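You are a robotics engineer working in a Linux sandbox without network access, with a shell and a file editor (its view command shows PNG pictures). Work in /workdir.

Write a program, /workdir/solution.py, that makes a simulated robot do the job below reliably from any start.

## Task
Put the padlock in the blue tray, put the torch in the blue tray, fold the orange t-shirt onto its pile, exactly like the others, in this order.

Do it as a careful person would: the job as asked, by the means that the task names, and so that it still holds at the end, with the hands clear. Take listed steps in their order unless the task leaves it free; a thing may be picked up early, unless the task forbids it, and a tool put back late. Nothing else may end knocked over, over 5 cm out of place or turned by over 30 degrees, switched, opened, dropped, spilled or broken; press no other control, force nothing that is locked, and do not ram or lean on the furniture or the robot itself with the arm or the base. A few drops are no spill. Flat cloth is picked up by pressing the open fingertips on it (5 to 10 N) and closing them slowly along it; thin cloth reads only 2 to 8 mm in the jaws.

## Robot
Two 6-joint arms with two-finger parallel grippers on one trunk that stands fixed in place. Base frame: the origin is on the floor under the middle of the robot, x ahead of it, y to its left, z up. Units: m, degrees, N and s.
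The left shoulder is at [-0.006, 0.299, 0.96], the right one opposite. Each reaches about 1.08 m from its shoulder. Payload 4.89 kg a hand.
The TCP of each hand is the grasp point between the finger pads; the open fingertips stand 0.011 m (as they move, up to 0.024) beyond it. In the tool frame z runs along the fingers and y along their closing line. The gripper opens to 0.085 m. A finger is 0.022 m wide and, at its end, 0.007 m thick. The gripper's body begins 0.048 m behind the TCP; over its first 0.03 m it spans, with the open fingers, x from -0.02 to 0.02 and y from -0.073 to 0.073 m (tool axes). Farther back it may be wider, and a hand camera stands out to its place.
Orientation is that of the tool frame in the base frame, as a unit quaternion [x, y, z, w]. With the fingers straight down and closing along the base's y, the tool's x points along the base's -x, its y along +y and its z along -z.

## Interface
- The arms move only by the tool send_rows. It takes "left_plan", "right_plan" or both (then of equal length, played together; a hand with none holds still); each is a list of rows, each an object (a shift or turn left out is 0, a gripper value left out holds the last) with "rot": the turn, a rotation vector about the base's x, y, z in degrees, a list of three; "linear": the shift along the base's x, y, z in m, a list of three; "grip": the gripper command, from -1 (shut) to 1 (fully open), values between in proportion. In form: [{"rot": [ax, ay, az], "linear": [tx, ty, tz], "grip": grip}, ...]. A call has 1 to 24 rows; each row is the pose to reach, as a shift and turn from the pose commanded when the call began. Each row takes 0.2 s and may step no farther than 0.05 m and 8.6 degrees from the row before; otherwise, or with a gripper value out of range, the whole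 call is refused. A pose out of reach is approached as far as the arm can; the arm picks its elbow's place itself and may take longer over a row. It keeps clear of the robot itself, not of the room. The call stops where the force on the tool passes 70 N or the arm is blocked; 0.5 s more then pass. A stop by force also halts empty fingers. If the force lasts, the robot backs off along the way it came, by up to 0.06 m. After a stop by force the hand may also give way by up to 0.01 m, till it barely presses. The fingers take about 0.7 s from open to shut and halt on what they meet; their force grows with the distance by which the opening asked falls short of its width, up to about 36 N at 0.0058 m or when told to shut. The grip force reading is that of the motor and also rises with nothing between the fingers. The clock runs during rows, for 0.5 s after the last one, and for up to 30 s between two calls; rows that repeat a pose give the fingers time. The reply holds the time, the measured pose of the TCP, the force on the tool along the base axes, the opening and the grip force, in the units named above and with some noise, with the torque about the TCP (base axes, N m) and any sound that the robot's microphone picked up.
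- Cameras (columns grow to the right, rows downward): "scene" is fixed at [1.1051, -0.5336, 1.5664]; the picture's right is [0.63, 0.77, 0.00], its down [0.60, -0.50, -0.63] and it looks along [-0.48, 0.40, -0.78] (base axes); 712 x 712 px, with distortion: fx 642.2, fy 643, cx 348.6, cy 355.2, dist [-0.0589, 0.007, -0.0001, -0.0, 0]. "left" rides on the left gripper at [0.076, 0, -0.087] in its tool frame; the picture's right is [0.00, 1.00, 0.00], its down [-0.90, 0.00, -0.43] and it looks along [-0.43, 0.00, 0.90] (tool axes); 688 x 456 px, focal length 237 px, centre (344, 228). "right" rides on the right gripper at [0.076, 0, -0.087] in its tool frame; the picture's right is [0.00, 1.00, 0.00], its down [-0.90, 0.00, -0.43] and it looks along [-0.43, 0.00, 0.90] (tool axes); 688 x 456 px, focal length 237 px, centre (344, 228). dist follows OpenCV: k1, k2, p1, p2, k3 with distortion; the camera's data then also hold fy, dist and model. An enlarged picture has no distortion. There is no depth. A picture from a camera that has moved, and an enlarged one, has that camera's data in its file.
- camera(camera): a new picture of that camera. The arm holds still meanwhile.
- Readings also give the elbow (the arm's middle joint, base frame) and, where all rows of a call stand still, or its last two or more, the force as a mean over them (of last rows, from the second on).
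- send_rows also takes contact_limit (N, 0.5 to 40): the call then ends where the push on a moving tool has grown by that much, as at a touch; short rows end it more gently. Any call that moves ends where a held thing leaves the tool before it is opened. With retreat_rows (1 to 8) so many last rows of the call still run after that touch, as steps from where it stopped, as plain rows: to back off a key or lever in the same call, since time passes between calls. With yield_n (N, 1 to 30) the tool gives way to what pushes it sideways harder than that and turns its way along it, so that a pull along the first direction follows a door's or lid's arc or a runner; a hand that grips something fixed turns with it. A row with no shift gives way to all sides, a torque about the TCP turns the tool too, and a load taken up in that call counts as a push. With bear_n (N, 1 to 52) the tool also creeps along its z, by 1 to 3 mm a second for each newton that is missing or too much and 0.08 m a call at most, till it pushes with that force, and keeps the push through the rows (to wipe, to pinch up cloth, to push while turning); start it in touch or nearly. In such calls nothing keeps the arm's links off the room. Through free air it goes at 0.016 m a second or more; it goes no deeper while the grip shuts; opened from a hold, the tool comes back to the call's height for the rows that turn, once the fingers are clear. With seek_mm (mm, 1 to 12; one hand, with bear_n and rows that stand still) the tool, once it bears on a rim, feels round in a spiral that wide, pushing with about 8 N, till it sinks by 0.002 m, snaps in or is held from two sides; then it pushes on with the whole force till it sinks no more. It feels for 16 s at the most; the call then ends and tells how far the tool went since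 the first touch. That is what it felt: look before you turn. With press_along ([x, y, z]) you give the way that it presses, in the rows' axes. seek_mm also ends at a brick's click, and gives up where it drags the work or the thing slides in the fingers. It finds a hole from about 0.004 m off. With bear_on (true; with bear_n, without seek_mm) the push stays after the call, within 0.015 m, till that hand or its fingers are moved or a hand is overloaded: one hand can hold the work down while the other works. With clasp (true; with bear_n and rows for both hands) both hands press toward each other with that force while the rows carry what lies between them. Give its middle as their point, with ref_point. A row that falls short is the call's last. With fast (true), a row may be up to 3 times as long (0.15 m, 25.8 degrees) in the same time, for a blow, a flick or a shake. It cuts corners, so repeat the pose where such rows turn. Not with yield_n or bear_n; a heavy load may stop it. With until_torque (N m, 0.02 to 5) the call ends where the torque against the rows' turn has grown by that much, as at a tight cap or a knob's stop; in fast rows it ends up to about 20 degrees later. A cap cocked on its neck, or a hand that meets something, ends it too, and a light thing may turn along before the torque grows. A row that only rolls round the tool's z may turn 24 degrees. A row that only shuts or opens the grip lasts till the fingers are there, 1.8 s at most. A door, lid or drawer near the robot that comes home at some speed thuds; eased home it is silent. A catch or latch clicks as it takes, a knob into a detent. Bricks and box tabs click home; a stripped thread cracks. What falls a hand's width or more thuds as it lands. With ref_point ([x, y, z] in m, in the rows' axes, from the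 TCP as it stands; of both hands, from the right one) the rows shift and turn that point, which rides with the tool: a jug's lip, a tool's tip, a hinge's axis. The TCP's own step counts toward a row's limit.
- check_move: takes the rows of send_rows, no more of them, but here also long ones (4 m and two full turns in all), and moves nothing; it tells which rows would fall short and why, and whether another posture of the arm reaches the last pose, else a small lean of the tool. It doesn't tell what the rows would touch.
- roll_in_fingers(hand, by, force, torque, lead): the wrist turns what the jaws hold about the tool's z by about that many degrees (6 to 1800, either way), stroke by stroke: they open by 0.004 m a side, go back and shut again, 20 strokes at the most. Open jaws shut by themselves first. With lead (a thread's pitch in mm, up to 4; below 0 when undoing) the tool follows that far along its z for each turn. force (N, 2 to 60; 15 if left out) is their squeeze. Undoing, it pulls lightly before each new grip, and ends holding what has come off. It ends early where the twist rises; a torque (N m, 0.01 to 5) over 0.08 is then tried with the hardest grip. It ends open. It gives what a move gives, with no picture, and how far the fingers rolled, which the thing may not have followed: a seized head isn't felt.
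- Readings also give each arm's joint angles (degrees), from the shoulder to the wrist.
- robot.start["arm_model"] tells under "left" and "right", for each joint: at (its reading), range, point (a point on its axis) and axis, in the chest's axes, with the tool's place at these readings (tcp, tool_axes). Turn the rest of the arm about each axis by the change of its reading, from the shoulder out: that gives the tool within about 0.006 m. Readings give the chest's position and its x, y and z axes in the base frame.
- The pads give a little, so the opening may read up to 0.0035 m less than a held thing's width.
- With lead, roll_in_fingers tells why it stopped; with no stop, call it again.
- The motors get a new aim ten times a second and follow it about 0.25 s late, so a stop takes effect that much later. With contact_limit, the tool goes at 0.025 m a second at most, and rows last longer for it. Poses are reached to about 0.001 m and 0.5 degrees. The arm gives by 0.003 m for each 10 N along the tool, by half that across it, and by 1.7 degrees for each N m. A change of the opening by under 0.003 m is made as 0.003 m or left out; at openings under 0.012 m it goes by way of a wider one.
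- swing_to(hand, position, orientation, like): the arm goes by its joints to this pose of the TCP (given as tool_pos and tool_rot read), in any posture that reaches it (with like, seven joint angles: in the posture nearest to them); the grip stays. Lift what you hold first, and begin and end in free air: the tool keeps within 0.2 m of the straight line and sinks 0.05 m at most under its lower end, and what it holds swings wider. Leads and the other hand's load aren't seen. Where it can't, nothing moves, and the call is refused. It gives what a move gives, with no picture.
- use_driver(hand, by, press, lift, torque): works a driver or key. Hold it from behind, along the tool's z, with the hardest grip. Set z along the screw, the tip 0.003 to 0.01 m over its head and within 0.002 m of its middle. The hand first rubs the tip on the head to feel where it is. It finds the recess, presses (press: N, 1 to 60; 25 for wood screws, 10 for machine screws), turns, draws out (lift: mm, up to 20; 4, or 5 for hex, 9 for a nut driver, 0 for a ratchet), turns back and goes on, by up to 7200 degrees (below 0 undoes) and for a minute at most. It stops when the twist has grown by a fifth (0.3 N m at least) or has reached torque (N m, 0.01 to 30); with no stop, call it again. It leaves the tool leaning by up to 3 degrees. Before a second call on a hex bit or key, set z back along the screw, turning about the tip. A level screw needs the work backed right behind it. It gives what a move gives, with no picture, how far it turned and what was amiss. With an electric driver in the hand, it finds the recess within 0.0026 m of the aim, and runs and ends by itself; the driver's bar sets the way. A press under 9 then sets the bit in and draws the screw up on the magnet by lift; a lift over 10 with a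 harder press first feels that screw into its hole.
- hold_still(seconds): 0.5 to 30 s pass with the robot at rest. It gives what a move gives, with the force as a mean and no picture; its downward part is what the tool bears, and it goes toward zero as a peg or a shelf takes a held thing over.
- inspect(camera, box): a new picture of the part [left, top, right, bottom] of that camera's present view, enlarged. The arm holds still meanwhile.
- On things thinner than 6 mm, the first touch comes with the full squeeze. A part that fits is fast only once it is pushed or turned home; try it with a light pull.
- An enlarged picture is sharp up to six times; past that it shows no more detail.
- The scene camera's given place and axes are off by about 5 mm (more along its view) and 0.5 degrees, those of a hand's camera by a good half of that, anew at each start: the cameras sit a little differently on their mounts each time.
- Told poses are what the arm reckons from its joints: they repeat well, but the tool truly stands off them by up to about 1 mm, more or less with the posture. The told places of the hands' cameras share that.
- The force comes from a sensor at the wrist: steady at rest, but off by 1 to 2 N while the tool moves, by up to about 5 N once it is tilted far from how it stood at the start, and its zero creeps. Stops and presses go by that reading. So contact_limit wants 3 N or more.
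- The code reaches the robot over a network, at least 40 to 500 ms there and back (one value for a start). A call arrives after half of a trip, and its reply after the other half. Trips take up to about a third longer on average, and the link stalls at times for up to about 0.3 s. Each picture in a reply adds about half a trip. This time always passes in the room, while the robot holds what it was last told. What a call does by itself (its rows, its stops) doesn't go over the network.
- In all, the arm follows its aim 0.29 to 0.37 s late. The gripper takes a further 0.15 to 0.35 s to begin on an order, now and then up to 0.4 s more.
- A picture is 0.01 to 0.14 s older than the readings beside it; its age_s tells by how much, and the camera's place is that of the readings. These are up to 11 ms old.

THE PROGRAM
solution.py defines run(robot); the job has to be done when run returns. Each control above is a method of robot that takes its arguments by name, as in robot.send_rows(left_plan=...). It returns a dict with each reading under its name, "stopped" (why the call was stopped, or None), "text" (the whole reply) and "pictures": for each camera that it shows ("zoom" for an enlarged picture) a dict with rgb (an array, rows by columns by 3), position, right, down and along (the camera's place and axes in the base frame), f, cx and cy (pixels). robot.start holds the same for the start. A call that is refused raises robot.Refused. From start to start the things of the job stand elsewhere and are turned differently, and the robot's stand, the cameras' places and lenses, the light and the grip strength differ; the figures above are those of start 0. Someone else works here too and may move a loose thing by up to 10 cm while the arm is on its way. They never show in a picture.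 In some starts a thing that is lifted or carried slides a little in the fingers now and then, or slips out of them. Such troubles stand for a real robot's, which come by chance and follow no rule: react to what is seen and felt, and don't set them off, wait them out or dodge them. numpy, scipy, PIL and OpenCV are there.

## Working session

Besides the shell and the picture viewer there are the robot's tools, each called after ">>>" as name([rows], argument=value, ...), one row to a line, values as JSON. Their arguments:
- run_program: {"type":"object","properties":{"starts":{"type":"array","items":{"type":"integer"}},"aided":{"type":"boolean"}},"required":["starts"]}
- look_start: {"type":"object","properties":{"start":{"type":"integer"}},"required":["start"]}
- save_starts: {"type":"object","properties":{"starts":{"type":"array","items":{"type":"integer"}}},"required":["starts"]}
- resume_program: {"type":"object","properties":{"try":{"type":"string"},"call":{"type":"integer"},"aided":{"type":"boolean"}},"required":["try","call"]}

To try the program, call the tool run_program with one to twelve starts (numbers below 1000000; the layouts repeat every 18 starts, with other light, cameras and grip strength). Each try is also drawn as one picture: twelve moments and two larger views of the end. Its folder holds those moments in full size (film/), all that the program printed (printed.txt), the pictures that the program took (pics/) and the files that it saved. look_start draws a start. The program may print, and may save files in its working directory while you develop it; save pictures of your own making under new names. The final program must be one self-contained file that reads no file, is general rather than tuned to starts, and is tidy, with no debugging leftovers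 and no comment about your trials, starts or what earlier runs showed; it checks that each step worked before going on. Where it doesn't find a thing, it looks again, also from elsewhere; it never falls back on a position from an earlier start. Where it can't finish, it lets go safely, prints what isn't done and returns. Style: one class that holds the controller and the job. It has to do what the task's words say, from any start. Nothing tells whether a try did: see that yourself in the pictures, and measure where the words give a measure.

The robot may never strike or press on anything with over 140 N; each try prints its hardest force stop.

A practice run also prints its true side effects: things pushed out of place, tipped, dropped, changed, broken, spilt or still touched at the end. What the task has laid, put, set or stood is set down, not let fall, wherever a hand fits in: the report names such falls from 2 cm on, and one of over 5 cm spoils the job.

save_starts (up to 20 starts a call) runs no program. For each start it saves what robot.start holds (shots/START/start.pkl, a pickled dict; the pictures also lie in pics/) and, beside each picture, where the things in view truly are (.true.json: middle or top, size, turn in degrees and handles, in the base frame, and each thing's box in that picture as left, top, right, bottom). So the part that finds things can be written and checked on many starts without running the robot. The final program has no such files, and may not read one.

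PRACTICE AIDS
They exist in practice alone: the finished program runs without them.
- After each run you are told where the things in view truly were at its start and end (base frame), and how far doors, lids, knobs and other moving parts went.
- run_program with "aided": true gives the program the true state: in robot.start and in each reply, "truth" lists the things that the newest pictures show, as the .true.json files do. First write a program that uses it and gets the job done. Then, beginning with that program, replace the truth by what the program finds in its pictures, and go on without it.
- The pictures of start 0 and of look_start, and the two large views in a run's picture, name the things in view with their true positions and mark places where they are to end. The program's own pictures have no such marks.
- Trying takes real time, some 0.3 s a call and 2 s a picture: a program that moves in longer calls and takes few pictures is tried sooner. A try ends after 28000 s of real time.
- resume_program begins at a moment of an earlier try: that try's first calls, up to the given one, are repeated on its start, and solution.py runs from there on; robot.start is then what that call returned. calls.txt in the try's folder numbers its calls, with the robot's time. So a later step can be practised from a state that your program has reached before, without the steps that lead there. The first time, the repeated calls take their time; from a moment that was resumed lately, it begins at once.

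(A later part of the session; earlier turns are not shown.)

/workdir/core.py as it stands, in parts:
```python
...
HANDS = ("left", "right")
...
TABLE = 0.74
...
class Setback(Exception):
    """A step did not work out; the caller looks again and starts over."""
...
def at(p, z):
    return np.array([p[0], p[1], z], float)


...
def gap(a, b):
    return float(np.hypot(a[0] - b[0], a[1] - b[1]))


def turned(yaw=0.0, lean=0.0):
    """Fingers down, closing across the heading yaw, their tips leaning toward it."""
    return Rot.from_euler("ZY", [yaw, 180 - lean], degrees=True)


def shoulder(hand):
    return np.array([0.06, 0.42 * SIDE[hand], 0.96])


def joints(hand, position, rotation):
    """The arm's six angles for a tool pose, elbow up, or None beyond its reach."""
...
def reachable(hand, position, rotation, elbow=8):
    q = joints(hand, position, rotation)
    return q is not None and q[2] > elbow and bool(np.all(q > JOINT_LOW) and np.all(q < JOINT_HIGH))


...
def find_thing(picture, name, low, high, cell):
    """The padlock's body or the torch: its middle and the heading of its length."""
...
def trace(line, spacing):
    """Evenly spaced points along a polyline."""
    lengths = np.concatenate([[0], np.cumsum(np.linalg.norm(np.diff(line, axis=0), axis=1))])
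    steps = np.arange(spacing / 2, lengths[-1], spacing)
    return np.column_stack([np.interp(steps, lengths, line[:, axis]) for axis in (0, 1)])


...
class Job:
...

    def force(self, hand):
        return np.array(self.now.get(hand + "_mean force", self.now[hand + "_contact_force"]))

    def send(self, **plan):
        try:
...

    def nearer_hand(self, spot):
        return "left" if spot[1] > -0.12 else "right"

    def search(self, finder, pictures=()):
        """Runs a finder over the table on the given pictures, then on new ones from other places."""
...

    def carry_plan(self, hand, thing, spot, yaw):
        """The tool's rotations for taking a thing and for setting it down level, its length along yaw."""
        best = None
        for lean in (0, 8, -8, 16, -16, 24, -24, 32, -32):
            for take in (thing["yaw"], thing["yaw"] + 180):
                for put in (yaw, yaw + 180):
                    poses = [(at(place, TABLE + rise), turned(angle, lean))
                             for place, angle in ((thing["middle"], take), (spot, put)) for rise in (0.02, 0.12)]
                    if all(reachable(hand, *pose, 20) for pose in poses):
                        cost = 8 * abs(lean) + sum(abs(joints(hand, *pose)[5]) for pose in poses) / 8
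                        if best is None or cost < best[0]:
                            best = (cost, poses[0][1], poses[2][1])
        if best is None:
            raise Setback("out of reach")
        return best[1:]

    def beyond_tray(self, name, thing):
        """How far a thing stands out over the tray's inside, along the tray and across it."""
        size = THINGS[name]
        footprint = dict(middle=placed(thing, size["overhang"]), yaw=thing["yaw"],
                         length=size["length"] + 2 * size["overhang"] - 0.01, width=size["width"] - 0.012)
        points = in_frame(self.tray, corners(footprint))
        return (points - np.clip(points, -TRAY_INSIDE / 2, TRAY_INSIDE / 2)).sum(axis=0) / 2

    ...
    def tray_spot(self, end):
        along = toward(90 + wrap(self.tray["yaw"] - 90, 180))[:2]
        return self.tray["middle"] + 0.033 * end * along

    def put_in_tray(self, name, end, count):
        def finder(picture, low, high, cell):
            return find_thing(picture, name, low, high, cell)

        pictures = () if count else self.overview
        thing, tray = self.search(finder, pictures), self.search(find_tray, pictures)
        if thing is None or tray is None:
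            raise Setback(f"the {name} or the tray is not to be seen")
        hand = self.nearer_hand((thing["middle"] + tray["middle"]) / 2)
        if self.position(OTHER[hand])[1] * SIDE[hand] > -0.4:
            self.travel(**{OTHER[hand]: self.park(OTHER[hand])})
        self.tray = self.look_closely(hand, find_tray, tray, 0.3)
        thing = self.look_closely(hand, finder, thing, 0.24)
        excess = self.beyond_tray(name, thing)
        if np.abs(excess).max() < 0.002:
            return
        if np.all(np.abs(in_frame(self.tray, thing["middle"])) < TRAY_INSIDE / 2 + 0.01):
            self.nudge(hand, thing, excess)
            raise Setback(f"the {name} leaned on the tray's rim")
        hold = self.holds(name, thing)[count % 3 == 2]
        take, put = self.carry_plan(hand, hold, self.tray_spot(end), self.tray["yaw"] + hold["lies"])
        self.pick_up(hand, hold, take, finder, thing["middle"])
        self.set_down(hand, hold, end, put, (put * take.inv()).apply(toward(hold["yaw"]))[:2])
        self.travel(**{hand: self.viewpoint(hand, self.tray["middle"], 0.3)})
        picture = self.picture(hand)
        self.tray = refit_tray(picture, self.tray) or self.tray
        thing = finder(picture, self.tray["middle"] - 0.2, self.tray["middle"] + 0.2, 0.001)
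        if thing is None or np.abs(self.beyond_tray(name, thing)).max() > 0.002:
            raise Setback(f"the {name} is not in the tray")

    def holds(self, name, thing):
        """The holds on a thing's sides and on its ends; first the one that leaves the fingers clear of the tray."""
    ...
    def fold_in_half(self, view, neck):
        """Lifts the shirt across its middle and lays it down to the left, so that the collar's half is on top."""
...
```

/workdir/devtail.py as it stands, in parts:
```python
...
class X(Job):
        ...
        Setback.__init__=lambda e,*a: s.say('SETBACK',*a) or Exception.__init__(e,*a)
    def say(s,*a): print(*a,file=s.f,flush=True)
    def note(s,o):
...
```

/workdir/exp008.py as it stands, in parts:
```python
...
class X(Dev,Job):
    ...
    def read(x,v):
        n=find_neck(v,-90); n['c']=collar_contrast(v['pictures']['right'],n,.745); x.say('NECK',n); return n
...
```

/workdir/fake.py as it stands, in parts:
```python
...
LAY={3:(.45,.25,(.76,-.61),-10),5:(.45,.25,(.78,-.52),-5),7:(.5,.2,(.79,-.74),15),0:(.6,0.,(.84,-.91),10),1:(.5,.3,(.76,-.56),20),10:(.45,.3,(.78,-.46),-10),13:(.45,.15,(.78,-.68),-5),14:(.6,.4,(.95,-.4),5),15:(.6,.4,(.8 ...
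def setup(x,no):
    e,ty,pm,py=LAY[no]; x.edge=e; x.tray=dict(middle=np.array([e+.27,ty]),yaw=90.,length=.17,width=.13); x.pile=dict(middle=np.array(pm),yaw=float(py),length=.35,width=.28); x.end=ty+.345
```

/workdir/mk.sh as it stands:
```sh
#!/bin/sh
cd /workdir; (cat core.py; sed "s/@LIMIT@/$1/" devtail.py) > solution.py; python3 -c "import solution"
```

```bash
cd /workdir; sed -n 980,1420p core.py
```

```text
        self.high = corners(self.tray)[:, 1].min()
        lack = max(0.9 - self.high, 0.35) + corners(self.homes["pile"])[:, 1].max()
        self.move_pile(dict(self.homes["pile"], middle=self.homes["pile"]["middle"] - (0, lack + 0.02 if lack > 0.02 else 0)))
        self.low = corners(self.pile)[:, 1].max()
        self.centre = min(max(0.08 * (self.edge > 0.57), self.low + 0.44), self.high - 0.41)

    def holds_cloth(self, hand):
        return 0.0008 < self.opening(hand) < 0.02

    def haul(self, holding, step=0.075, **ways):
        """Moves with cloth in these hands."""
        if self.move(step, **ways) or not all(map(self.holds_cloth, holding)):
            raise Setback("the shirt slipped out of the jaws")

    def pinch(self, **grasps):
        """Presses the open fingertips on the cloth at these poses and shuts them."""
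        rise = tip_length(0) - tip_length(PINCH)
        self.travel(**{hand: [(position + 0.05 * UP, rotation, PINCH), (position + 0.02 * UP,), (position + 0.005 * UP,),
                              (position,), (), (position + rise * UP, None, 0), (), (), (), ()]
                       for hand, (position, rotation) in grasps.items()})
        if not all(map(self.holds_cloth, grasps)):
            raise Setback("a pinch missed the shirt")

    def tip_grasp(self, hand, view, tip, prefer=0.0):
        """The pose for pinching a point of the outline, just inside it."""
        inward = inward_at(view, tip)
        return pinch_pose(hand, tip + 0.022 * inward, heading(inward), PINCH, prefer)

    def within_reach(self, view, hand):
        """The points of the shirt's outline that this hand can pinch on the table."""
        outline = view["shirt"]["outline"]
        return outline[(outline[:, 0] > self.edge + 0.025) & (np.linalg.norm(outline - shoulder(hand)[:2], axis=1) < 1.03)]

    def take_heap(self, pictures):
        """Takes the shirt with the right hand by the top of its heap, if it lies in one."""
        view = self.cloth_view(*pictures, z=TABLE + 0.07)
        mask = view["shirt"]["mask"]
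        middle = (view["x"][mask].mean(), view["y"][mask].mean())
        if view["shirt"]["area"] > 0.07 or gap(middle, shoulder("right")) > 1.0:
            return False
        position, rotation = pinch_pose("right", middle, 0, 0.06, floor=TABLE + 0.075)
        self.travel(left=self.park("left"), right=(*above("right", position, rotation), 0.06))
        self.travel(right=[(position + 0.06 * UP, rotation), (position + 0.035 * UP,), (position + 0.015 * UP,),
                           (position,), (position + 0.002 * UP, None, 0), (), (), (), ()])
        return self.holds_cloth("right")

    def take_tip(self, view, tip, hands=HANDS):
        """Pinches a point of the outline with the first of these hands that reaches it; returns that hand."""
        for hand in hands:
            if gap(tip, shoulder(hand)) < 1.01:
                grasp = self.tip_grasp(hand, view, tip)
                self.travel(**{hand: above(hand, *grasp), OTHER[hand]: self.park(OTHER[hand])})
                self.pinch(**{hand: grasp})
                return hand
        raise Setback("the shirt is out of reach")

    def take_lowest(self, hand, taker, length):
        """Lets the shirt hang from a hand, trails its lowest end on the table and pinches that end with the taker."""
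        side, other = SIDE[hand], OTHER[hand]
        x = self.edge + 0.1
        limit = 0.42 - np.sqrt(0.8 ** 2 - (x - 0.06) ** 2)
        top = np.array([x, side * max(side * self.centre - 0.15, limit), 1.56])
        z = TABLE + length - 0.24

        def fits(place):
            return self.low - 0.1 < place[1] < self.high - 0.14 and gap(place, shoulder(hand)) < span(z) - 0.02

        options = [(far, angle) for far in np.arange(0.15, 0.46, 0.02) for angle in range(0, 80, 5)
                   if fits(top + far * toward(side * angle))]
        far, angle = max(options, key=lambda option: option[0] + 0.002 * option[1], default=(0.15, 0))
        direction = toward(side * angle)
        here = self.position(hand)
        way = [here + 0.06 * UP, at(here * 0.3 + top * 0.7, 1.1), top, top,
               at(top + 0.12 * far * direction, TABLE + length + 0.04), at(top + 0.8 * far * direction, z), at(top + far * direction, z)]
        twists = np.interp(range(7), (0, 2), (self.twist(hand), heading(top - shoulder(hand))))
        away = (np.array([0.55, top[1] - 0.48 * side, 1.15]), turned(40 * side, 10))
        self.haul([hand], 0.085, **{hand: [held(hand, place, twist) for place, twist in zip(way, twists)],
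                                    other: [(None, None, OPEN), away, (), (), (), (),
                                            self.viewpoint(other, top - 0.02 * direction, 0.36, 40 * side)]}, rest=1)
        view = self.cloth_view(self.picture(other))
        position, rotation = self.tip_grasp(taker, view, extreme(view["shirt"]["outline"], -direction))
        if taker == hand:
            place = at(np.maximum(way[-1][:2] - 0.06 * direction[:2], (0, self.low + 0.08)), TABLE + 0.09)
            self.travel(**{hand: held(hand, place, self.twist(hand)), other: self.park(other)})
            self.let_go(**{hand: (*above(hand, position, rotation), PINCH)})
        self.pinch(**{taker: (position, rotation)})

    def pair(self, x, z, width, margin=0.0, twists=None):
        """Poses that hold the fingertips side by side, no farther out than each reaches."""
        ys = {hand: self.centre + side * width / 2 for hand, side in SIDE.items()}
        return {hand: tips_at(hand, np.array([min(x, farthest(hand, y, z) - margin), y, z]), twists[hand] if twists else self.twist(hand))
                for hand, y in ys.items()}

    def haul_pair(self, *pairs, rest=0):
        self.haul(HANDS, rest=rest, **{hand: [pair[hand] for pair in pairs] for hand in HANDS})

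    def held_width(self):
        return np.linalg.norm(self.tips("left") - self.tips("right"))

    def stretch(self, left_turn=None):
        """Lifts the shirt between the hands and draws them apart till it is taut; returns the width to hold it at.

        So that the cloth is not wrung, the hands turn with the line between them, or the left by as much as its corner will.
        """
        turn = wrap(90 - heading(self.tips("left") - self.tips("right")))
        twists = {hand: np.clip(self.twist(hand) + turn, -100, 100) for hand in HANDS}
        if left_turn is not None:
            twists["left"] = np.clip(self.twist("left") + left_turn, -100, 140)
        width = min(0.68, self.held_width() - 0.02)
        self.haul_pair(self.raised(0.06), self.pair(self.edge + 0.16, 1.08, width, twists=twists),
                       self.pair(self.edge - 0.01, 1.33, width, twists=twists), rest=1)
        extra = np.array([0, 0.84 - self.held_width(), 0]) / 2
        self.move(**{hand: (self.position(hand) + side * extra,) for hand, side in SIDE.items()}, contact_limit=3)
        if not all(map(self.holds_cloth, HANDS)):
            raise Setback("the shirt slipped out of the jaws")
        return self.held_width() - 0.02

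    def raised(self, rise):
        return {hand: held(hand, self.position(hand) + rise * UP, self.twist(hand)) for hand in HANDS}

    def tips(self, hand):
        return self.position(hand) + tip_length(0) * self.rotation(hand).apply(UP)

    def letting_go(self, hand):
        """Waypoints that open the jaws a little and draw them out of the cloth."""
        along = self.rotation(hand).apply(UP)
        back = self.position(hand) - 0.03 * along + 0.01 * UP
        return [(None, None, 0.035), (back,), (back - 0.06 * along, None, OPEN)]

    def let_go(self, **goals):
        """Lets go of the cloth, parts the hands and takes them to these poses."""
        ways = {hand: self.letting_go(hand) if self.opening(hand) < 0.03 else [(self.position(hand),)] * 3 for hand in goals}
        if abs(self.position("left")[1] - self.position("right")[1]) < 0.25:
            for hand, way in ways.items():
                way.append((way[-1][0] + (-0.03, 0.1 * SIDE[hand], 0.02),))
        self.travel(**{hand: way + [goals[hand]] for hand, way in ways.items()}, rest=1)

    def look_down(self, y):
        """Lets go with both hands and maps the shirt from above, on either side of y."""
        self.let_go(**{hand: self.viewpoint(hand, (self.edge + 0.25, y + 0.19 * side), 0.48, 90 * side)
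                       for hand, side in SIDE.items()})
        pictures = {hand: self.picture(hand) for hand in HANDS}
        return dict(self.cloth_view(*pictures.values()), pictures=pictures)

    def lay_by_ends(self, hand, length, sleeve=False):
        """From any hold to a sleeve in the right hand and the opposite hem corner in the left; lays the shirt so."""
        if not sleeve:
            self.take_lowest(hand, "right", length)
        self.take_lowest("right", "left", 0.72)
        width = self.stretch()
        self.haul_pair(self.pair(self.edge - 0.02, 1.18, width), self.pair(self.edge + 0.49, TABLE + 0.035, width, 0.02), rest=1)

    def take_two(self, view, left, right):
        """Pinches a corner of the hem and another point of the outline and stretches the shirt between them; returns the width to hold it at."""
        self.pinch(left=self.tip_grasp("left", view, left, None),
                   right=self.tip_grasp("right", view, right, wrap(heading(left - right) - 90) - 30))
        return self.stretch(wrap(-40 - heading(inward_at(view, left))))

    def take_shoulder(self, width):
        """From the hem's corners: trails the shoulders onto the table and takes the left one with the right hand."""
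        edge = self.edge
        far = min(edge + 0.45, *(farthest(hand, self.centre + side * width / 2, TABLE + 0.35) for hand, side in SIDE.items()))
        height = 0.825 - (far - edge)
        self.haul_pair(*(self.pair(x, TABLE + rise, width) for x, rise in (
            (edge - 0.05, 0.72), (edge - 0.06, height + 0.05), (far, height), (far, 0.16))))
        aside = held("left", self.position("left") + (-0.02, 0.37 - width / 2, 0.03), self.twist("left"))
        self.haul(["left"], left=[(), (), (), aside], rest=1,
                  right=self.letting_go("right") + [self.viewpoint("right", (edge + 0.2, self.centre), 0.42)])
        view = self.cloth_view(self.picture("right"))
        outline, neck = self.within_reach(view, "right"), find_neck(view, 180, 35)
        if not len(outline):
            raise Setback("the shirt's shoulder is out of reach")
        tip = nearest_on(outline, on_shirt(neck, *BY_NECK)) if neck["misfit"] < 0.004 else extreme(outline, (-1, 0.6))
        self.pinch(right=self.tip_grasp("right", view, tip, -40))
        return self.stretch(180)

    def lay_by_side(self, width):
        """Draws the shirt, held by one of its sides, over the table's edge; the collar comes down last, without dragging."""
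        edge = self.edge
        far = np.clip(farthest("left", self.centre, TABLE) + 0.08, edge + 0.48, edge + 0.52)
        self.haul_pair(*(self.pair(x, TABLE + height, width, margin) for x, height, margin in (
            (edge - 0.06, 0.56, 0), (edge - 0.05, 0.37, 0), (edge + 0.12, 0.26, 0), (far - 0.11, 0.2, 0.12), (far - 0.045, 0.1, 0.055),
            (far, 0.026, 0))), rest=1)

    def lay_again(self, view):
        """Lays the shirt out anew by the best points that its outline shows; False if it shows none.

        Laying it by its near side turns it over. Held by the neck, it comes down with the other sleeve well on the
        table; held by that sleeve, it comes down whole. So the first hold serves for face down, the second for face up.
        """
        outlines = {hand: self.within_reach(view, hand) for hand in HANDS}
        if not all(map(len, outlines.values())):
            return False
        ends = {hand: extreme(outlines[hand], (1, side)) for hand, side in SIDE.items()}
        neck = find_neck(view, 0, 180)
        front, aligned = face_up(view, neck), abs(wrap(neck["yaw"] + 90)) < 22
        likely = aligned or (abs(wrap(neck["yaw"])) > 100 and find_hem_corner(view, ends, neck)[1] is None)
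        neck = neck if neck["misfit"] < (0.0056 if front else NECK_MAY_FIT if likely else NECK_FITS) else None
        hem = neck and near_corner(outlines["left"], neck, 0.64, 0.2, -1)
        sleeve = neck and near_corner(outlines["right"], neck, 0.14, 0.3, 0.6)
        halved = neck and hem is None and aligned and front
        corner, joined = (None, None) if halved else find_hem_corner(view, ends, neck)
        if hem is not None and abs(wrap(neck["yaw"] + 110)) < 45 and (front or joined != "left" or gap(corner, hem) < 0.1):
            top = nearest_on(outlines["right"], on_shirt(neck, *(BY_NECK if front else BY_SLEEVE)))
            self.lay_by_side(self.take_two(view, hem, top))
        elif joined == "left" and ends["left"][1] - corner[1] > 0.1 and gap(corner, shoulder("right")) < 1.02:
            width = self.take_two(view, ends["left"], corner)
            self.lay_by_side(self.take_shoulder(width) if width < 0.48 else width)
        elif joined:
            self.lay_by_ends(self.take_tip(view, corner), 0.76)
        elif sleeve is not None:
            self.lay_by_ends(self.take_tip(view, sleeve, ["right"]), 0.76, True)
        else:
            return False
        return True

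    def lay_afresh(self, view):
        """Takes the shirt by the top of its heap, or else by the point that stands out most, and lays it by its ends."""
        if self.take_heap(view["pictures"].values()):
            return self.lay_by_ends("right", 0.52)
        outline = view["shirt"]["outline"]
        near = np.min([np.linalg.norm(outline - shoulder(hand)[:2], axis=1) for hand in HANDS], axis=0) < 1.0
        points = outline[near & (outline[:, 0] > self.edge + 0.025)]
        if not len(points):
            raise Setback("the shirt is out of reach")
        self.lay_by_ends(self.take_tip(view, points[np.argmax(np.linalg.norm(points - outline.mean(axis=0), axis=1))]), 0.72)

    def spread(self):
        """Lays the shirt out till it is flat and face up, its collar to the right; returns the view and the neck's frame."""
        failures = 0
        for count in itertools.takewhile(self.has_time, itertools.count()):
            view = self.look_down(self.centre)
            neck = find_flat_shirt(view, min(0.04, 0.03 + 0.002 * count))
            if neck and face_up(view, neck):
                return view, neck
            try:
                if failures > 1 or count % 7 == 0 or view["shirt"]["area"] < 0.085 or not self.lay_again(view):
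                    self.lay_afresh(view)
                failures = 0
            except Setback:
                failures += 1
                self.put_down()
        raise Setback("the shirt does not come to lie flat")

    def guide(self, frames, offsets, step=0.06, rest=0):
        """Leads both hands' fingertips along, each at its offset from these frames, at the frames' heights and leans."""
        self.haul(HANDS, step, rest=rest, **{
            hand: [tips_at(hand, at(placed(frame, offsets[hand]), frame["z"]), frame["yaw"], frame["leans"].get(hand, 0))
                   for frame in frames] for hand in HANDS})

    def fold_in_half(self, view, neck):
        """Lifts the shirt across its middle and lays it down to the left, so that the collar's half is on top."""
        outline, end = view["shirt"]["outline"], min(max(0.7 * (self.edge - 0.6), self.low + 0.07), self.high - 0.41)
        limits = {hand: min(farthest(hand, end - 0.03, 1.13), farthest(hand, end + 0.36, TABLE + 0.02)) for hand in HANDS}
        far = max(HANDS, key=limits.get)
        near, sides = OTHER[far], [side_of(outline, neck, side, [-0.345])[0] - 0.022 * side for side in (-1, 1)]
        downs = (sum(ends_of(outline, neck, (-0.15, 0.15))) - shoulder_drop(0.15)) / 2 + 0.007
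        line = [on_shirt(neck, np.interp(across, (-0.15, 0.15), downs), across) for across in np.linspace(*sides, 60)]
        reached = [spot for spot in line if gap(spot, shoulder(far)) < 1.035 and gap(spot, line[0]) < limits[far] - self.edge]
        spots = {near: line[0], far: (reached or line[:1])[-1]}
        width, yaw = gap(*spots.values()), heading(spots[far] - spots[near])
        if width < 0.27:
            raise Setback("the shirt's far side is out of reach")
        leans = {near: 0, far: int(np.interp(width, (0.33, 0.38), (16, 36)))}
        grasps = {hand: pinch_pose(hand, spot, yaw, PINCH, least=leans[hand]) for hand, spot in spots.items()}
        self.travel(**{hand: held(hand, position + (0, 0.04 * SIDE[hand], 0.12), yaw, leans[hand])
                       for hand, (position, _) in grasps.items()})
        self.pinch(**grasps)
        x = min(self.edge + 0.06, limits[far] - width)
        start, hanging, offsets = spots[near], np.array([x, end - 0.03]), {near: 0, far: width + 0.003}
        self.guide([dict(middle=start + (hanging - start) * share, yaw=yaw * (1 - share), z=TABLE + height, leans=lean)
                    for share, height, lean in ((0, 0.06, leans), (0.6, 0.25, leans), (1, 0.4, {near: 36}))], offsets, rest=2)
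        self.guide([dict(middle=np.array([x, end + shift]), yaw=0, z=TABLE + height, leans={near: 36})
                    for shift, height in ((-0.02, 0.365), (0.2, 0.155), (0.325, 0.045), (0.36, 0.016))], offsets, 0.05, 1)
        return dict(middle=np.array([x - sides[0], end + NECK_DEPTH]), yaw=-90.0)

    def measure_half(self, neck):
        """The halved shirt's neck frame, how far down from the neck its fold lies, and its outline."""
        pictures = self.look_down(neck["middle"][1] + 0.15)["pictures"]
        view = self.cloth_view(*pictures.values(), z=TABLE + 0.008)
        outline, stations = view["shirt"]["outline"], np.linspace(-0.17, 0.11, 8)
        folds = ends_of(outline, neck, stations)[1]
        if not np.isfinite(folds).all():
            raise Setback("the halved shirt is not where it was laid")
        neck = dict(neck, yaw=neck["yaw"] + np.degrees(np.polyfit(stations, folds, 1)[0]))
        neck = find_collar(pictures["right"], neck, 0.07, TABLE + 0.008)
        length = np.median(ends_of(outline, neck, stations)[1])
        if neck["contrast"] < COLLAR_SHOWS or abs(length - 0.353) > 0.025 or not covers(view, neck, 0.07, 0.31, 0.34):
            raise Setback("the shirt's halves do not lie evenly")
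        return neck, length, outline

    def working_place(self, limit):
        """The nearest place for the pile, all of it right of y = limit, where both hands can lay the shirt on it."""
        middles = np.stack(np.meshgrid(self.edge + np.arange(0.17, 0.42, 0.01), np.arange(-0.65, -0.1, 0.01)), -1).reshape(-1, 2)
        needs = (("left", -0.16, -0.14, 0.985), ("right", 0.13, -0.14, 1.0), ("right", 0.13, 0.27, 1.02))
        options = []
        for yaw in np.arange(-50.0, 25.0, 2.5):
            spread = corners(dict(self.pile, middle=0, yaw=yaw)).max(axis=0)
            faults = [self.edge - middles[:, 0] + spread[0], middles[:, 1] + spread[1] - limit]
            faults += [np.linalg.norm(placed(dict(middle=middles, yaw=yaw), along, across) - shoulder(hand)[:2], axis=1) - reach
                       for hand, along, across, reach in needs]
            costs = (30 * np.maximum(faults, 0).sum(axis=0) + np.linalg.norm(middles - self.pile["middle"], axis=1)
                     + 0.004 * abs(yaw - self.pile["yaw"]))
            options.append((costs.min(), yaw, middles[np.argmin(costs)]))
        _, yaw, middle = min(options)
        return dict(middle=middle, yaw=yaw)

    def take_fold_line(self, neck, length, outline):
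        """Pinches all layers at both ends of the near side's fold line; returns each hand's place along the finished fold."""
        def grasp(hand):
            return pinch_pose(hand, on_shirt(neck, downs[hand], -FOLD_LINE), neck["yaw"], PINCH, floor=TABLE + 0.0005)

        top, bottom = np.ravel(ends_of(outline, neck, [-FOLD_LINE]))
        downs = {"right": max(0.068, top + 0.028, 2 * length - SHIRT_LENGTH + 0.035), "left": bottom - 0.018}
        self.pinch(**{hand: grasp(hand) for hand in HANDS})
        for shift in (0.012, 0.012, -0.018):
            if self.opening("right") > ALL_LAYERS:
                break
            downs["right"] += shift
            self.move(right=[(None, None, PINCH), (), (self.position("right") + 0.03 * UP,)])
            self.pinch(right=grasp("right"))
        return {hand: length / 2 - down + 0.015 - 0.002 * SIDE[hand] for hand, down in downs.items()}

    def lay_on_pile(self, start, offsets):
        """Lifts the shirt by its fold line and lays it on the pile to and fro, so that both sides end underneath."""
        pile, top, leans = self.pile, TABLE + PILE_HEIGHT, {"left": 28}
        over = placed(pile, 0, -0.06)
        self.guide([dict(middle=start["middle"] + (over - start["middle"]) * way, z=top + height, leans=leans,
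                         yaw=start["yaw"] + (pile["yaw"] - start["yaw"]) * turn)
                    for way, turn, height in ((0, 0, 0.03), (0.05, 0.03, 0.25), (0.2, 0.2, 0.44), (0.45, 0.45, 0.515),
                                              (0.75, 0.72, 0.515), (1, 1, 0.515))], offsets, rest=2)
        self.loaded = True
        self.guide([dict(middle=placed(pile, 0, across), yaw=pile["yaw"], z=top + height, leans=leans)
                    for across, height in TO_AND_FRO], offsets, 0.04, 1)
        self.let_go(left=self.park("left"), right=held("right", at(pile["middle"], 1.1), self.twist("right")))

    def fold_error(self):
        """By how much the laid shirt stands out over its pile, or its collar is off the place of the others'."""
        pile, z = self.pile, TABLE + PILE_HEIGHT + 0.008
        picture = self.look_at_pile(pile)
        view = plan_view(picture, pile["middle"] - 0.32, pile["middle"] + 0.32, 0.002, z)
        points = in_frame(pile, pieces(view, shrunk(grown(colour_mask(view, "cloth"), 1), 1), 0.02)[0]["outline"]) - (0.008, 0)
        beyond = (np.abs(points) - (0.179, 0.1415)).max()
        collar = find_collar(picture, dict(pile, middle=placed(pile, 0.165)), 0.05, z)
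        if collar["contrast"] < COLLAR_SHOWS:
            return np.inf
        return max(beyond, np.abs(in_frame(pile, collar["middle"]) - (0.165, 0)).max())

    def fold_onto_pile(self):
        """Halves the spread shirt, brings the pile within both hands' reach and lays the shirt on it."""
        guess = self.fold_in_half(*self.spread())
        for last in (False, True):
            neck, length, outline = self.measure_half(guess)
            self.look_at_pile(self.pile)
            self.move_pile(self.working_place(outline[:, 1].min() - 0.04))
            try:
                offsets = self.take_fold_line(neck, length, outline)
                break
            except Setback:
                if last:
                    raise
        self.lay_on_pile(dict(neck, middle=on_shirt(neck, length / 2, -FOLD_LINE)), offsets)

    def put_down(self):
        """Lets go of the cloth; what hangs from a hand is first laid on the clear part of the table."""
        holding = [hand for hand in HANDS if self.holds_cloth(hand) and self.tips(hand)[2] > TABLE + 0.02][-1:]
        self.let_go(**{hand: self.park(hand) for hand in HANDS if hand not in holding})
        for hand in holding:
            y, twist, here = min(0.12, self.high - 0.22), self.twist(hand), self.position(hand)
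            way = (at(here, max(here[2], 1.2)), np.array([self.edge + 0.12, y, 1.48]), np.array([self.edge + 0.3, y, 0.82]))
            self.move(0.075, **{hand: [held(hand, place, twist) for place in way]})
            self.loaded = False
            self.let_go(**{hand: self.park(hand)})

    def clear_pile(self):
        """Takes a badly laid shirt off the pile by a shoulder."""
        for along, across in ((0.1, -0.1), (0.1, 0.1), (0, 0)):
            grasp = pinch_pose("right", placed(self.pile, along, across), 0, PINCH, floor=TABLE + PILE_HEIGHT + 0.002)
            self.let_go(right=(*above("right", *grasp), PINCH))
            with contextlib.suppress(Setback):
                self.pinch(right=grasp)
                break
        self.put_down()
        self.loaded = False

    def put_back(self):
        """Returns the pile and the tray to where they stood."""
        self.put_down()
        self.look_at_pile(self.pile)
        self.move_pile(self.homes["pile"])
        self.travel(right=self.park("right"))
        self.move_tray(self.homes["tray"]["middle"])
        self.travel(left=self.park("left"))
        if gap(self.pile["middle"], self.homes["pile"]["middle"]) > 0.04:
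            raise Setback("the pile is not back in its place")

    # ------------------------------------------------------------ the job

    def fold_shirt(self, count):
        if count:
            self.put_down()
        if self.loaded:
            self.clear_pile()
        self.make_room()
        self.fold_onto_pile()
        if self.fold_error() > NEAT:
            raise Setback("the shirt does not lie neatly on its pile")

    def has_time(self, _=None):
        return self.now["time_s"] < PATIENCE

    def attempt(self, what, step, times):
        """Repeats a step till it works; if it never does, prints what is not done and returns False."""
        for count in range(times):
            try:
                step(count)
                return True
            except Setback as setback:
                reason = setback
            if not self.has_time():
                break
        print(f"Not done: {what} ({reason}).")
        return False

    def work(self):
        steps = [("finding the things on the table", lambda count: self.survey(), 2),
                 ("putting the padlock in the tray", lambda count: self.put_in_tray("padlock", 1, count), 8),
                 ("putting the torch in the tray", lambda count: self.put_in_tray("torch", -1, count), 8),
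                 ("folding the shirt onto its pile", self.fold_shirt, 12)]
        while steps and self.attempt(*steps.pop(0)):
            pass
        for what, *_ in steps:
            print(f"Not done: {what}.")
        if self.homes:
            self.attempt("returning the pile and the tray", lambda count: self.put_back(), 3)


def run(robot):
    Job(robot).work()
```

```bash
cd /workdir; cat cl.py; cat tt2.py; cat dry.py; sed -n 1,80p fake.py
```

```text
import sys; sys.path.insert(0,'/workdir')
from fake import *
def cl(l,r,yaw,ll,lr,dz=0):
    try: g={h:pinch_pose(h,np.array(p),yaw+90,PINCH,yaw,least=q) for h,p,q in (('left',l,ll),('right',r,lr))}
    except Setback: return np.nan
    return clearance({h:g[h][0]+dz*UP for h in HANDS},{h:g[h][1] for h in HANDS})
for y in (0.0,.06,.12,.16):
  for xn in (.52,.56,.60,.65,.70):
    row=[]
    for w in (.33,.38,.43):
        l=np.array((xn+w,y-.04))
        if gap(l,shoulder('left'))>1.04: row.append('      -        '); continue
        row.append(' '.join('%3.0f'%(1e3*min(cl(l,(xn,y),-6,ll,lr,dz) for dz in(0,.06))) for ll,lr in((16,16),(16,0),(36,0),(44,36))))
    print(y,xn,' | '.join(row))
from fin import *
import core_014 as old
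ims=[]; offs=[]
for d in sorted(glob.glob('runs/01[34]_start*')):
    L=open(d+'/log.txt').read()
    for n,w in re.findall(r'pic (\S+) (\S*)',L):
        if not('put_in_tray' in w or 'survey' in w) or 'right' in n and 'survey' in w: continue
        p=lp(d+'/pics/'+n); far='scene' in n or p['position'][2]>1.15
        c=p['position'][:2]
        lo,hi,cell=((.43,-.4),(1.2,.95),.002) if far else (c-.22,c+.22,.001)
        a=old.find_thing(p,'torch',lo,hi,cell); b=find_torch_top(plan_view(p,lo,hi,cell,.767))
        if a and b:
            if a['misfit']<.003 and not far: offs.append([*in_frame(b,a['middle'])*1e3,wrap(a['yaw']-b['yaw'],180)])
        elif (a or b) and not (b and '226' in d and int(n[:3])>70) and not (b and '222' in d and int(n[:3])>70):
            m=(a or b)['middle']; im=plan_view(p,m-.07,m+.07,.001,.767)['rgb'][:140,:140].copy(); cv2.circle(im,(70,70),2,(0,255,0),-1)
            cv2.putText(im,f"{d[-3:]} {n[:5]} {'old' if a else 'NEW'}",(2,12),0,.42,(255,255,0),1); ims.append(im)
print(len(offs),np.mean(offs,0).round(1),np.std(offs,0).round(1)); sheet(ims,11,'g')
"""dry.py MODE [layout]: MODE = sequence of views after the heap: N,H (diagonals), n,h (mirrored), T (face down)"""
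import sys; sys.path.insert(0,'/workdir')
import os,time; os.chdir('/tmp')
from fake import *
import core, traceback
HALF=[(0,.025),(.042,.019),(.076,0),(.089,.016),(.208,.058),(.358,.168),(.285,.303),(.235,.283),(.235,.675)]
SH=np.array(HALF+[(-u,v) for u,v in HALF[:0:-1]])
def render(x,*polys,lim=None):
    low=np.array((x.edge-.1,x.low-.3)); X,Y=np.meshgrid(np.arange(low[0],x.edge+.7,.0025),np.arange(low[1],x.high+.2,.0025),indexing='ij')
    m=np.zeros(X.shape,np.uint8)
    for poly in polys: cv2.fillPoly(m,[np.rint((np.array(poly)-low)/.0025)[:,::-1].astype(np.int32)],1)
    m=m>0; v=dict(low=low,cell=.0025,x=X,y=Y,seen=X>x.edge); m&=v['seen']
    if lim: m&=lim(X,Y)
    v['known']=shrunk(v['seen'],4); v['shirt']=pieces(v,m,.004)[0]; return v
def diagonal(x,A,mirror):
    B=np.array((-.225,.665)); A=np.array(A); d=unit(B-A); q=SH-(A+B)/2; a,b=q@d,q@(-d[1],d[0]); a=a*(-1 if mirror else 1)
    return render(x,*[np.column_stack([x.last+sg*b,x.centre+a]) for sg in(1,-1)],lim=lambda X,Y:X<x.last+.01)
G={}
core.find_collar=lambda p,g,r,z: dict(g,contrast=.005 if G['v'] in 'THh' else .03)
class Y(Job):
    def picture(s,c): return None
    def look_closely(s,h,f,r,z): s.travel(**{h:s.viewpoint(h,r['middle'],z)}); return r
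    def look_at_pile(s,g): s.travel(right=s.viewpoint('right',g['middle'],.46,g['yaw']+90),rest=1); s.pile=dict(s.pile,**g)
    def fold_error(s): s.look_at_pile(s.pile); return 0
    def working_place(s,l):
        s.wp=super().working_place(l); return s.wp
    def lay_on_pile(s,*a): s.at=s.pile; super().lay_on_pile(*a)
    def fold_in_half(s,*a): s.g=super().fold_in_half(*a); s.w=gap(s.tips('left'),s.tips('right')); return s.g
    def put_down(s):
        e=sys.exc_info()[1]
        if e: print('   SB',e,[q.name for q in traceback.extract_tb(e.__traceback__)])
        super().put_down()
    def cloth_view(s,*a,**k):
        st=[f.name for f in traceback.extract_stack()]; e,c=s.edge,s.centre
        if 'take_lowest' in st:
            h=[h for h in HANDS if s.opening(h)<.02][0]; p=s.position(h)[:2]; t=np.array([e+.08,c-.17*SIDE[h]]); return render(s,[t,p+(.05,0),p-(.05,0)])
        ts=lambda ax,y:np.column_stack([ax+SH[:,0],y+SH[:,1]])
        if 'take_shoulder' in st: return render(s,np.column_stack([e+.09+SH[:,1],c+SH[:,0]]),lim=lambda X,Y:X<e+.45)
        if 'measure_half' in st: ax,y=s.g['middle']; return render(s,ts(ax,y-.025),lim=lambda X,Y:Y<y+.325)
        if 'look_down' in st: G['v']=G['q'].pop(0) if G['q'] else 'F'
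        v=G['v']
        if v=='0': m=np.array([e+.3,s.low+.3]); return render(s,m+[(.1,.1),(.1,-.1),(-.1,-.1),(-.1,.1)])
        if v in 'Nn': return diagonal(s,(.34,.17),v=='n')
        if v in 'Hh':
            sg=1 if v=='H' else -1; f=s.last; return render(s,[(f,c+sg*.36),(f-.37,c+sg*.11),(f-.2,c-sg*.2),(f-.26,c-sg*.22),(f-.26,c-sg*.36),(f,c-sg*.36)])
        return render(s,ts(s.last-(.14 if v=='T' else .26),c-.35),lim=lambda X,Y:X<s.last+.02)
    def look_down(s,*a):
        s.last=((s.tips('left')+s.tips('right'))/2)[0]; return super().look_down(*a)
    def move(s,*a,**k):
        if k.get('contact_limit')==3:
            st=[f.name for f in traceback.extract_stack()]; w=.76 if 'lay_by_ends' in st else .44 if 'take_two' in st and G['v'] in 'Hh' else .6
            k={h:(s.position(h)+(0,sd*(w-s.held_width())/2,0),) for h,sd in SIDE.items()}
        return super().move(*a,**k)
MODE=sys.argv[1]
for no in (sorted(LAY) if len(sys.argv)<3 else map(int,sys.argv[2:])):
    G['q']=list('0'+MODE)
    f=Fake(); f.Refused=KeyError; x=Y(f); x.no=no; setup(x,no); t=f.t; t0=time.process_time(); x.wp=x.at=x.g=x.pile; x.w=0
    try: x.fold_shirt(0); x.put_back()
    except Setback as e: print('SB',e,[q.name for q in traceback.extract_tb(e.__traceback__)][1:])
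    W={}
    for w in f.warn:
        k=(w[0],w[1])
        if k not in W or (w[1]=='clear' and w[2]<W[k][0]): W[k]=w[2:]
    r=lambda q:(*q['middle'].round(2).tolist(),round(q['yaw']))
    print(no,'e%.2f c%.2f'%(x.edge,x.centre),'t',round(f.t-t),'w%.2f ax%.2f'%(x.w,x.g['middle'][0]-x.edge),r(x.wp),r(x.at),str(W).replace('np.float64',''))
"""kinematic dry run of motion plans: no physics"""
import sys; sys.path.insert(0,'/workdir')
from core import *
class Fake:
    def __init__(s):
        s.p={'left':np.array([.5,.55,1.2]),'right':np.array([.5,-.55,1.2])}; s.R={h:turned(0,10) for h in HANDS}; s.w={h:OPEN for h in HANDS}; s.t=0; s.warn=[]; s.start=s.state(); s.minclear=9
    def state(s):
        o={'stopped':None,'text':'','time_s':s.t}
        for h in HANDS: o.update({h+'_tool_pos':s.p[h].tolist(),h+'_tool_rot':s.R[h].as_quat().tolist(),h+'_gripper_width':max(s.w[h],.003),h+'_contact_force':[0,0,0]})
        return o
    def send_rows(s,**k):
        base={h:(s.p[h],s.R[h]) for h in HANDS}; n=max(len(k.get(h+'_plan',[])) for h in HANDS); assert n<=24
        import traceback
        who=[f.name for f in traceback.extract_stack() if f.name not in('<module>','send','play','move','send_rows','travel','haul','haul_pair','pinch','guide')][-1]
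        for i in range(n):
            for h in HANDS:
                if h+'_plan' not in k: continue
                r=k[h+'_plan'][i]; p=base[h][0]+r['linear']; R=Rot.from_rotvec(r['rot'],degrees=True)*base[h][1]; m=3 if k.get('fast') else 1
                assert np.linalg.norm(p-s.p[h])<=.05*m+1e-6 and np.degrees((R*s.R[h].inv()).magnitude())<=8.6*m,'step'
                s.p[h],s.R[h]=p,R
                if 'grip' in r: s.w[h]=(r['grip']+1)/2*OPEN
                if not reachable(h,p,R,2): s.warn.append((who,h,p.round(2).tolist(),None if joints(h,p,R) is None else joints(h,p,R).round().tolist()))
            c=clearance(s.p,s.R)
            if c<0.03: s.warn.append((who,'clear',round(c,3),s.p['left'].round(2).tolist(),s.p['right'].round(2).tolist()))
        s.t+=n*.2+.9
        return s.state()
def chain(h,p,R):
    q=joints(h,p,R)
    if q is None: return None
    side=SIDE[h]; sw=np.radians(-side*q[0]); o=np.array([np.cos(sw),np.sin(sw),0]); sd=np.array([-o[1],o[0],0]); l,e=np.radians(q[1:3])
    sh=shoulder(h); el=sh+.425*(o*np.sin(l)+UP*np.cos(l)); w1=el+.392*(o*np.sin(l+e)+UP*np.cos(l+e)); a=R.apply(UP); w=p-.242*a
    w2=w1-side*.134*sd
    return [(sh-side*.137*sd,el-side*.137*sd,.06),(el-side*.137*sd,el,.06),(el,w1,.05),(w1,w2,.05),(w2,w,.05),(w,p-.06*a,.05),(p-.06*a,p+.02*a,.03),(p+R.apply([.076,0,-.087]),p+R.apply([.03,0,-.1]),.03)]
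def clearance(P,R):
    A,B=chain('left',P['left'],R['left']),chain('right',P['right'],R['right'])
    if A is None or B is None: return 9
    t=np.linspace(0,1,8)[:,None]
    pa=np.vstack([a+(b-a)*t for a,b,r in A]); ra=np.repeat([r for *_,r in A],8); pb=np.vstack([a+(b-a)*t for a,b,r in B]); rb=np.repeat([r for *_,r in B],8)
    return (np.linalg.norm(pa[:,None]-pb[None],axis=2)-ra[:,None]-rb[None]).min()
LAY={3:(.45,.25,(.76,-.61),-10),5:(.45,.25,(.78,-.52),-5),7:(.5,.2,(.79,-.74),15),0:(.6,0.,(.84,-.91),10),1:(.5,.3,(.76,-.56),20),10:(.45,.3,(.78,-.46),-10),13:(.45,.15,(.78,-.68),-5),14:(.6,.4,(.95,-.4),5),15:(.6,.4,(.83,-.55),5),16:(.6,.5,(.92,-.39),-5),2:(.5,.2,(.75,-.74),15),4:(.55,.15,(.88,-.72),20),6:(.55,.15,(.83,-.78),-5),9:(.55,.4,(.82,-.4),15),8:(.45,.15,(.68,-.68),-5),17:(.55,.5,(.86,-.31),5),12:(.45,.45,(.73,-.52),20)}
def setup(x,no):
    e,ty,pm,py=LAY[no]; x.edge=e; x.tray=dict(middle=np.array([e+.27,ty]),yaw=90.,length=.17,width=.13); x.pile=dict(middle=np.array(pm),yaw=float(py),length=.35,width=.28); x.end=ty+.345
```

```bash
cd /workdir; cat > rg.py <<'E'
from fake import *
import core,traceback,os
os.chdir('/tmp')
class F(Fake):
    def state(s):
        o=super().state()
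        for h in HANDS:
            if s.w[h]<.001: o[h+'_gripper_width']=s.hw
        return o
rng=np.random.default_rng(0)
for no in sorted(LAY):
  for name,end in (('padlock',1),('torch',-1)):
   for count in (0,2):
    F.hw=0; f=F(); f.Refused=KeyError; x=Job(f); setup(x,no); x.picture=lambda c:None
    tray=x.tray; th=dict(middle=tray['middle']+(rng.uniform(-.15,.05),-rng.uniform(.13,.3)),yaw=rng.uniform(-180,180))
    core.find_tray=lambda *a:tray; core.refit_tray=lambda *a:tray; core.find_thing=lambda *a:th
    f.hw=x.holds(name,th)[count==2]['width']
    try: x.put_in_tray(name,end,count)
    except Setback as e: r=str(e)
    if 'not in the tray' not in r or f.warn: print(no,name,count,r,f.warn[:2])
print('ok')
# halving lift
for e in (.45,.5):
 for y in (.0,.08,.14):
  for ax in (.24,.28,.32):
   for low in (-.45,-.33):
    f=F(); F.hw=.003; f.Refused=KeyError; x=Job(f); setup(x,3); x.edge=e; x.low=low; x.high=.55; x.centre=y
    HALF=[(0,.025),(.042,.019),(.076,0),(.089,.016),(.208,.058),(.358,.168),(.285,.303),(.235,.283),(.235,.675)]
    SH=np.array(HALF+[(-u,v) for u,v in HALF[:0:-1]]+[HALF[0]])
    o=trace(np.column_stack([e+ax+SH[:,0],y-.35+SH[:,1]]),.003)
    try: x.fold_in_half(dict(shirt=dict(outline=o)),dict(middle=np.array([e+ax,y-.325]),yaw=-90.))
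    except Setback as s: print('SB',s)
    if f.warn: print(e,y,ax,low,min(f.warn,key=lambda w:w[2] if w[1]=='clear' else -1))
E
python3 rg.py
cat > pl.py <<'E'
from fin import *
import core_014 as old
n=0;bad=0
for d in sorted(glob.glob('runs/014_start*')):
    L=open(d+'/log.txt').read()
    for nm,w in re.findall(r'pic (\S+) (\S*)',L):
        if not('put_in_tray' in w or 'survey' in w) or 'right' in nm and 'survey' in w: continue
        p=lp(d+'/pics/'+nm); far='scene' in nm or p['position'][2]>1.15
        c=p['position'][:2]
        lo,hi,cell=((.43,-.4),(1.2,.95),.002) if far else (c-.22,c+.22,.001)
        a=old.find_thing(p,'padlock',lo,hi,cell); b=find_thing(p,'padlock',lo,hi,cell); n+=1
        if (a is None)!=(b is None) or a and gap(a['middle'],b['middle'])>.002: print(d,nm,w,a and a['middle'].round(3),b and b['middle'].round(3))
print(n)
E
python3 pl.py
```

```text
0 padlock 0 out of reach []
ok
229
```

```bash
cd /workdir; for d in runs/01[34]_start*; do echo $d $(grep 'pick_up' $d/log.txt | grep 'grip\|pick_up<' | awk -F'|' '{print $2}' | awk '{print $1,$2,$3}' | awk 'NR==1||NR==7'); done
```

```text
runs/013_start198 l [0.707, -0.037, l [0.83, -0.178,
runs/013_start199 l [0.562, 0.164, l [0.609, 0.277,
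runs/013_start200 l [0.582, 0.272, l [0.614, 0.346,
runs/013_start202 l [0.672, 0.22, l [0.621, 0.128,
runs/013_start203 l [0.56, 0.208, l [0.557, 0.053,
runs/013_start204 l [0.653, -0.084, l [0.675, 0.254,
runs/013_start206 l [0.571, 0.266, l [0.503, 0.069,
runs/013_start207 l [0.597, 0.456, l [0.614, 0.32,
runs/013_start208 l [0.603, 0.523, l [0.514, 0.303,
runs/013_start212 l [0.715, 0.572, l [0.726, 0.455,
runs/013_start214 l [0.777, 0.645, l [0.681, 0.594,
runs/013_start215 l [0.674, 0.483, l [0.63, 0.264,
runs/014_start216 l [0.707, -0.035, l [0.83, -0.174,
runs/014_start217 l [0.561, 0.162, l [0.61, 0.273,
runs/014_start219 l [0.622, 0.112, l [0.63, 0.134,
runs/014_start220 l [0.673, 0.221, l [0.623, 0.13,
runs/014_start222 l [0.65, -0.082, l [0.671, 0.256,
runs/014_start225 l [0.597, 0.456, l [0.614, 0.32,
runs/014_start226 l [0.6, 0.524, l [0.512, 0.302,
runs/014_start227 l [0.635, 0.425, l [0.686, 0.232,
runs/014_start228 l [0.506, 0.472, l [0.557, 0.31,
runs/014_start230 l [0.719, 0.571, l [0.729, 0.455,
runs/014_start231 l [0.666, 0.482, l [0.696, 0.34,
runs/014_start233 l [0.674, 0.484, l [0.675, 0.484,
```

```bash
cd /workdir; python3 - <<'E'
s=open('core.py').read()
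s=s.replace('''    def nearer_hand(self, spot):
        return "left" if spot[1] > -0.12 else "right"

''','')
s=s.replace('''        hand = self.nearer_hand((thing["middle"] + tray["middle"]) / 2)
''','''        hand = min(HANDS, key=lambda hand: max(0.99, *(gap(box["middle"], shoulder(hand)) for box in (thing, tray))))
''')
s=s.replace('''    def force(self, hand):
        return np.array(self.now.get(hand + "_mean force", self.now[hand + "_contact_force"]))

''','')
open('core.py','w').write(s)
d=open('devtail.py').read()
d=d.replace("    def say(s,*a)","    def force(s,h): return np.array(s.now.get(h+'_mean force',s.now[h+'_contact_force']))\n    def say(s,*a)")
open('devtail.py','w').write(d)
E
grep -n "nearer_hand\|self.force" core.py; python3 rg.py; ./mk.sh 5600
```

```text
0 padlock 0 out of reach []
0 padlock 2 out of reach []
ok
```

```bash
cd /workdir; sed -i 's/print(no,name,count,r,f.warn\[:2\])/print(no,name,count,r,f.warn[:2],th,tray)/' rg.py; python3 rg.py
```

```text
0 padlock 0 out of reach [] {'middle': array([ 0.84739234, -0.17586374]), 'yaw': -165.2495313829699} {'middle': array([0.87, 0.  ]), 'yaw': 90.0, 'length': 0.17, 'width': 0.13}
0 padlock 2 out of reach [] {'middle': array([ 0.72330553, -0.26825594]), 'yaw': 148.5920078199798} {'middle': array([0.87, 0.  ]), 'yaw': 90.0, 'length': 0.17, 'width': 0.13}
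ok
```

```bash
cd /workdir; python3 - <<'E'
s=open('core.py').read()
a=s.index('    def carry_plan'); b=s.index('    def beyond_tray')
s=s[:a]+'''    def carry_plan(self, hand, hold, end):
        """The tool's rotations for taking a thing and for setting it down level at this end of the tray, or None."""
        least, plan, yaw = np.inf, None, self.tray["yaw"] + hold["lies"]
        for lean, take, put in itertools.product((0, 8, -8, 16, -16, 24, -24, 32, -32), (0, 180), (0, 180)):
            poses = [(at(place, TABLE + rise), turned(angle, lean)) for rise in (0.02, 0.12)
                     for place, angle in ((hold["middle"], hold["yaw"] + take), (self.tray_spot(end), yaw + put))]
            if all(reachable(hand, *pose, 20) for pose in poses):
                cost = 8 * abs(lean) + sum(abs(joints(hand, *pose)[5]) for pose in poses) / 8
                if cost < least:
                    least, plan = cost, (poses[0][1], poses[1][1])
        return plan

'''+s[b:]
s=s.replace('''        pictures = () if count else self.overview
        thing, tray''','''        pictures, choice = () if count else self.overview, count % 3 == 2
        thing, tray''')
s=s.replace('''        hand = min(HANDS, key=lambda hand: max(0.99, *(gap(box["middle"], shoulder(hand)) for box in (thing, tray))))
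''','''        self.tray = tray
        hand = "left" if self.carry_plan("left", self.holds(name, thing)[choice], end) else "right"
''')
s=s.replace('''        hold = self.holds(name, thing)[count % 3 == 2]
        take, put = self.carry_plan(hand, hold, self.tray_spot(end), self.tray["yaw"] + hold["lies"])
''','''        hold = self.holds(name, thing)[choice]
        take, put = self.carry_plan(hand, hold, end) or (None, None)
        if take is None:
            raise Setback(f"the {name} is out of reach")
''')
open('core.py','w').write(s)
E
python3 rg.py; ./mk.sh 5600
```

```text
ok
```

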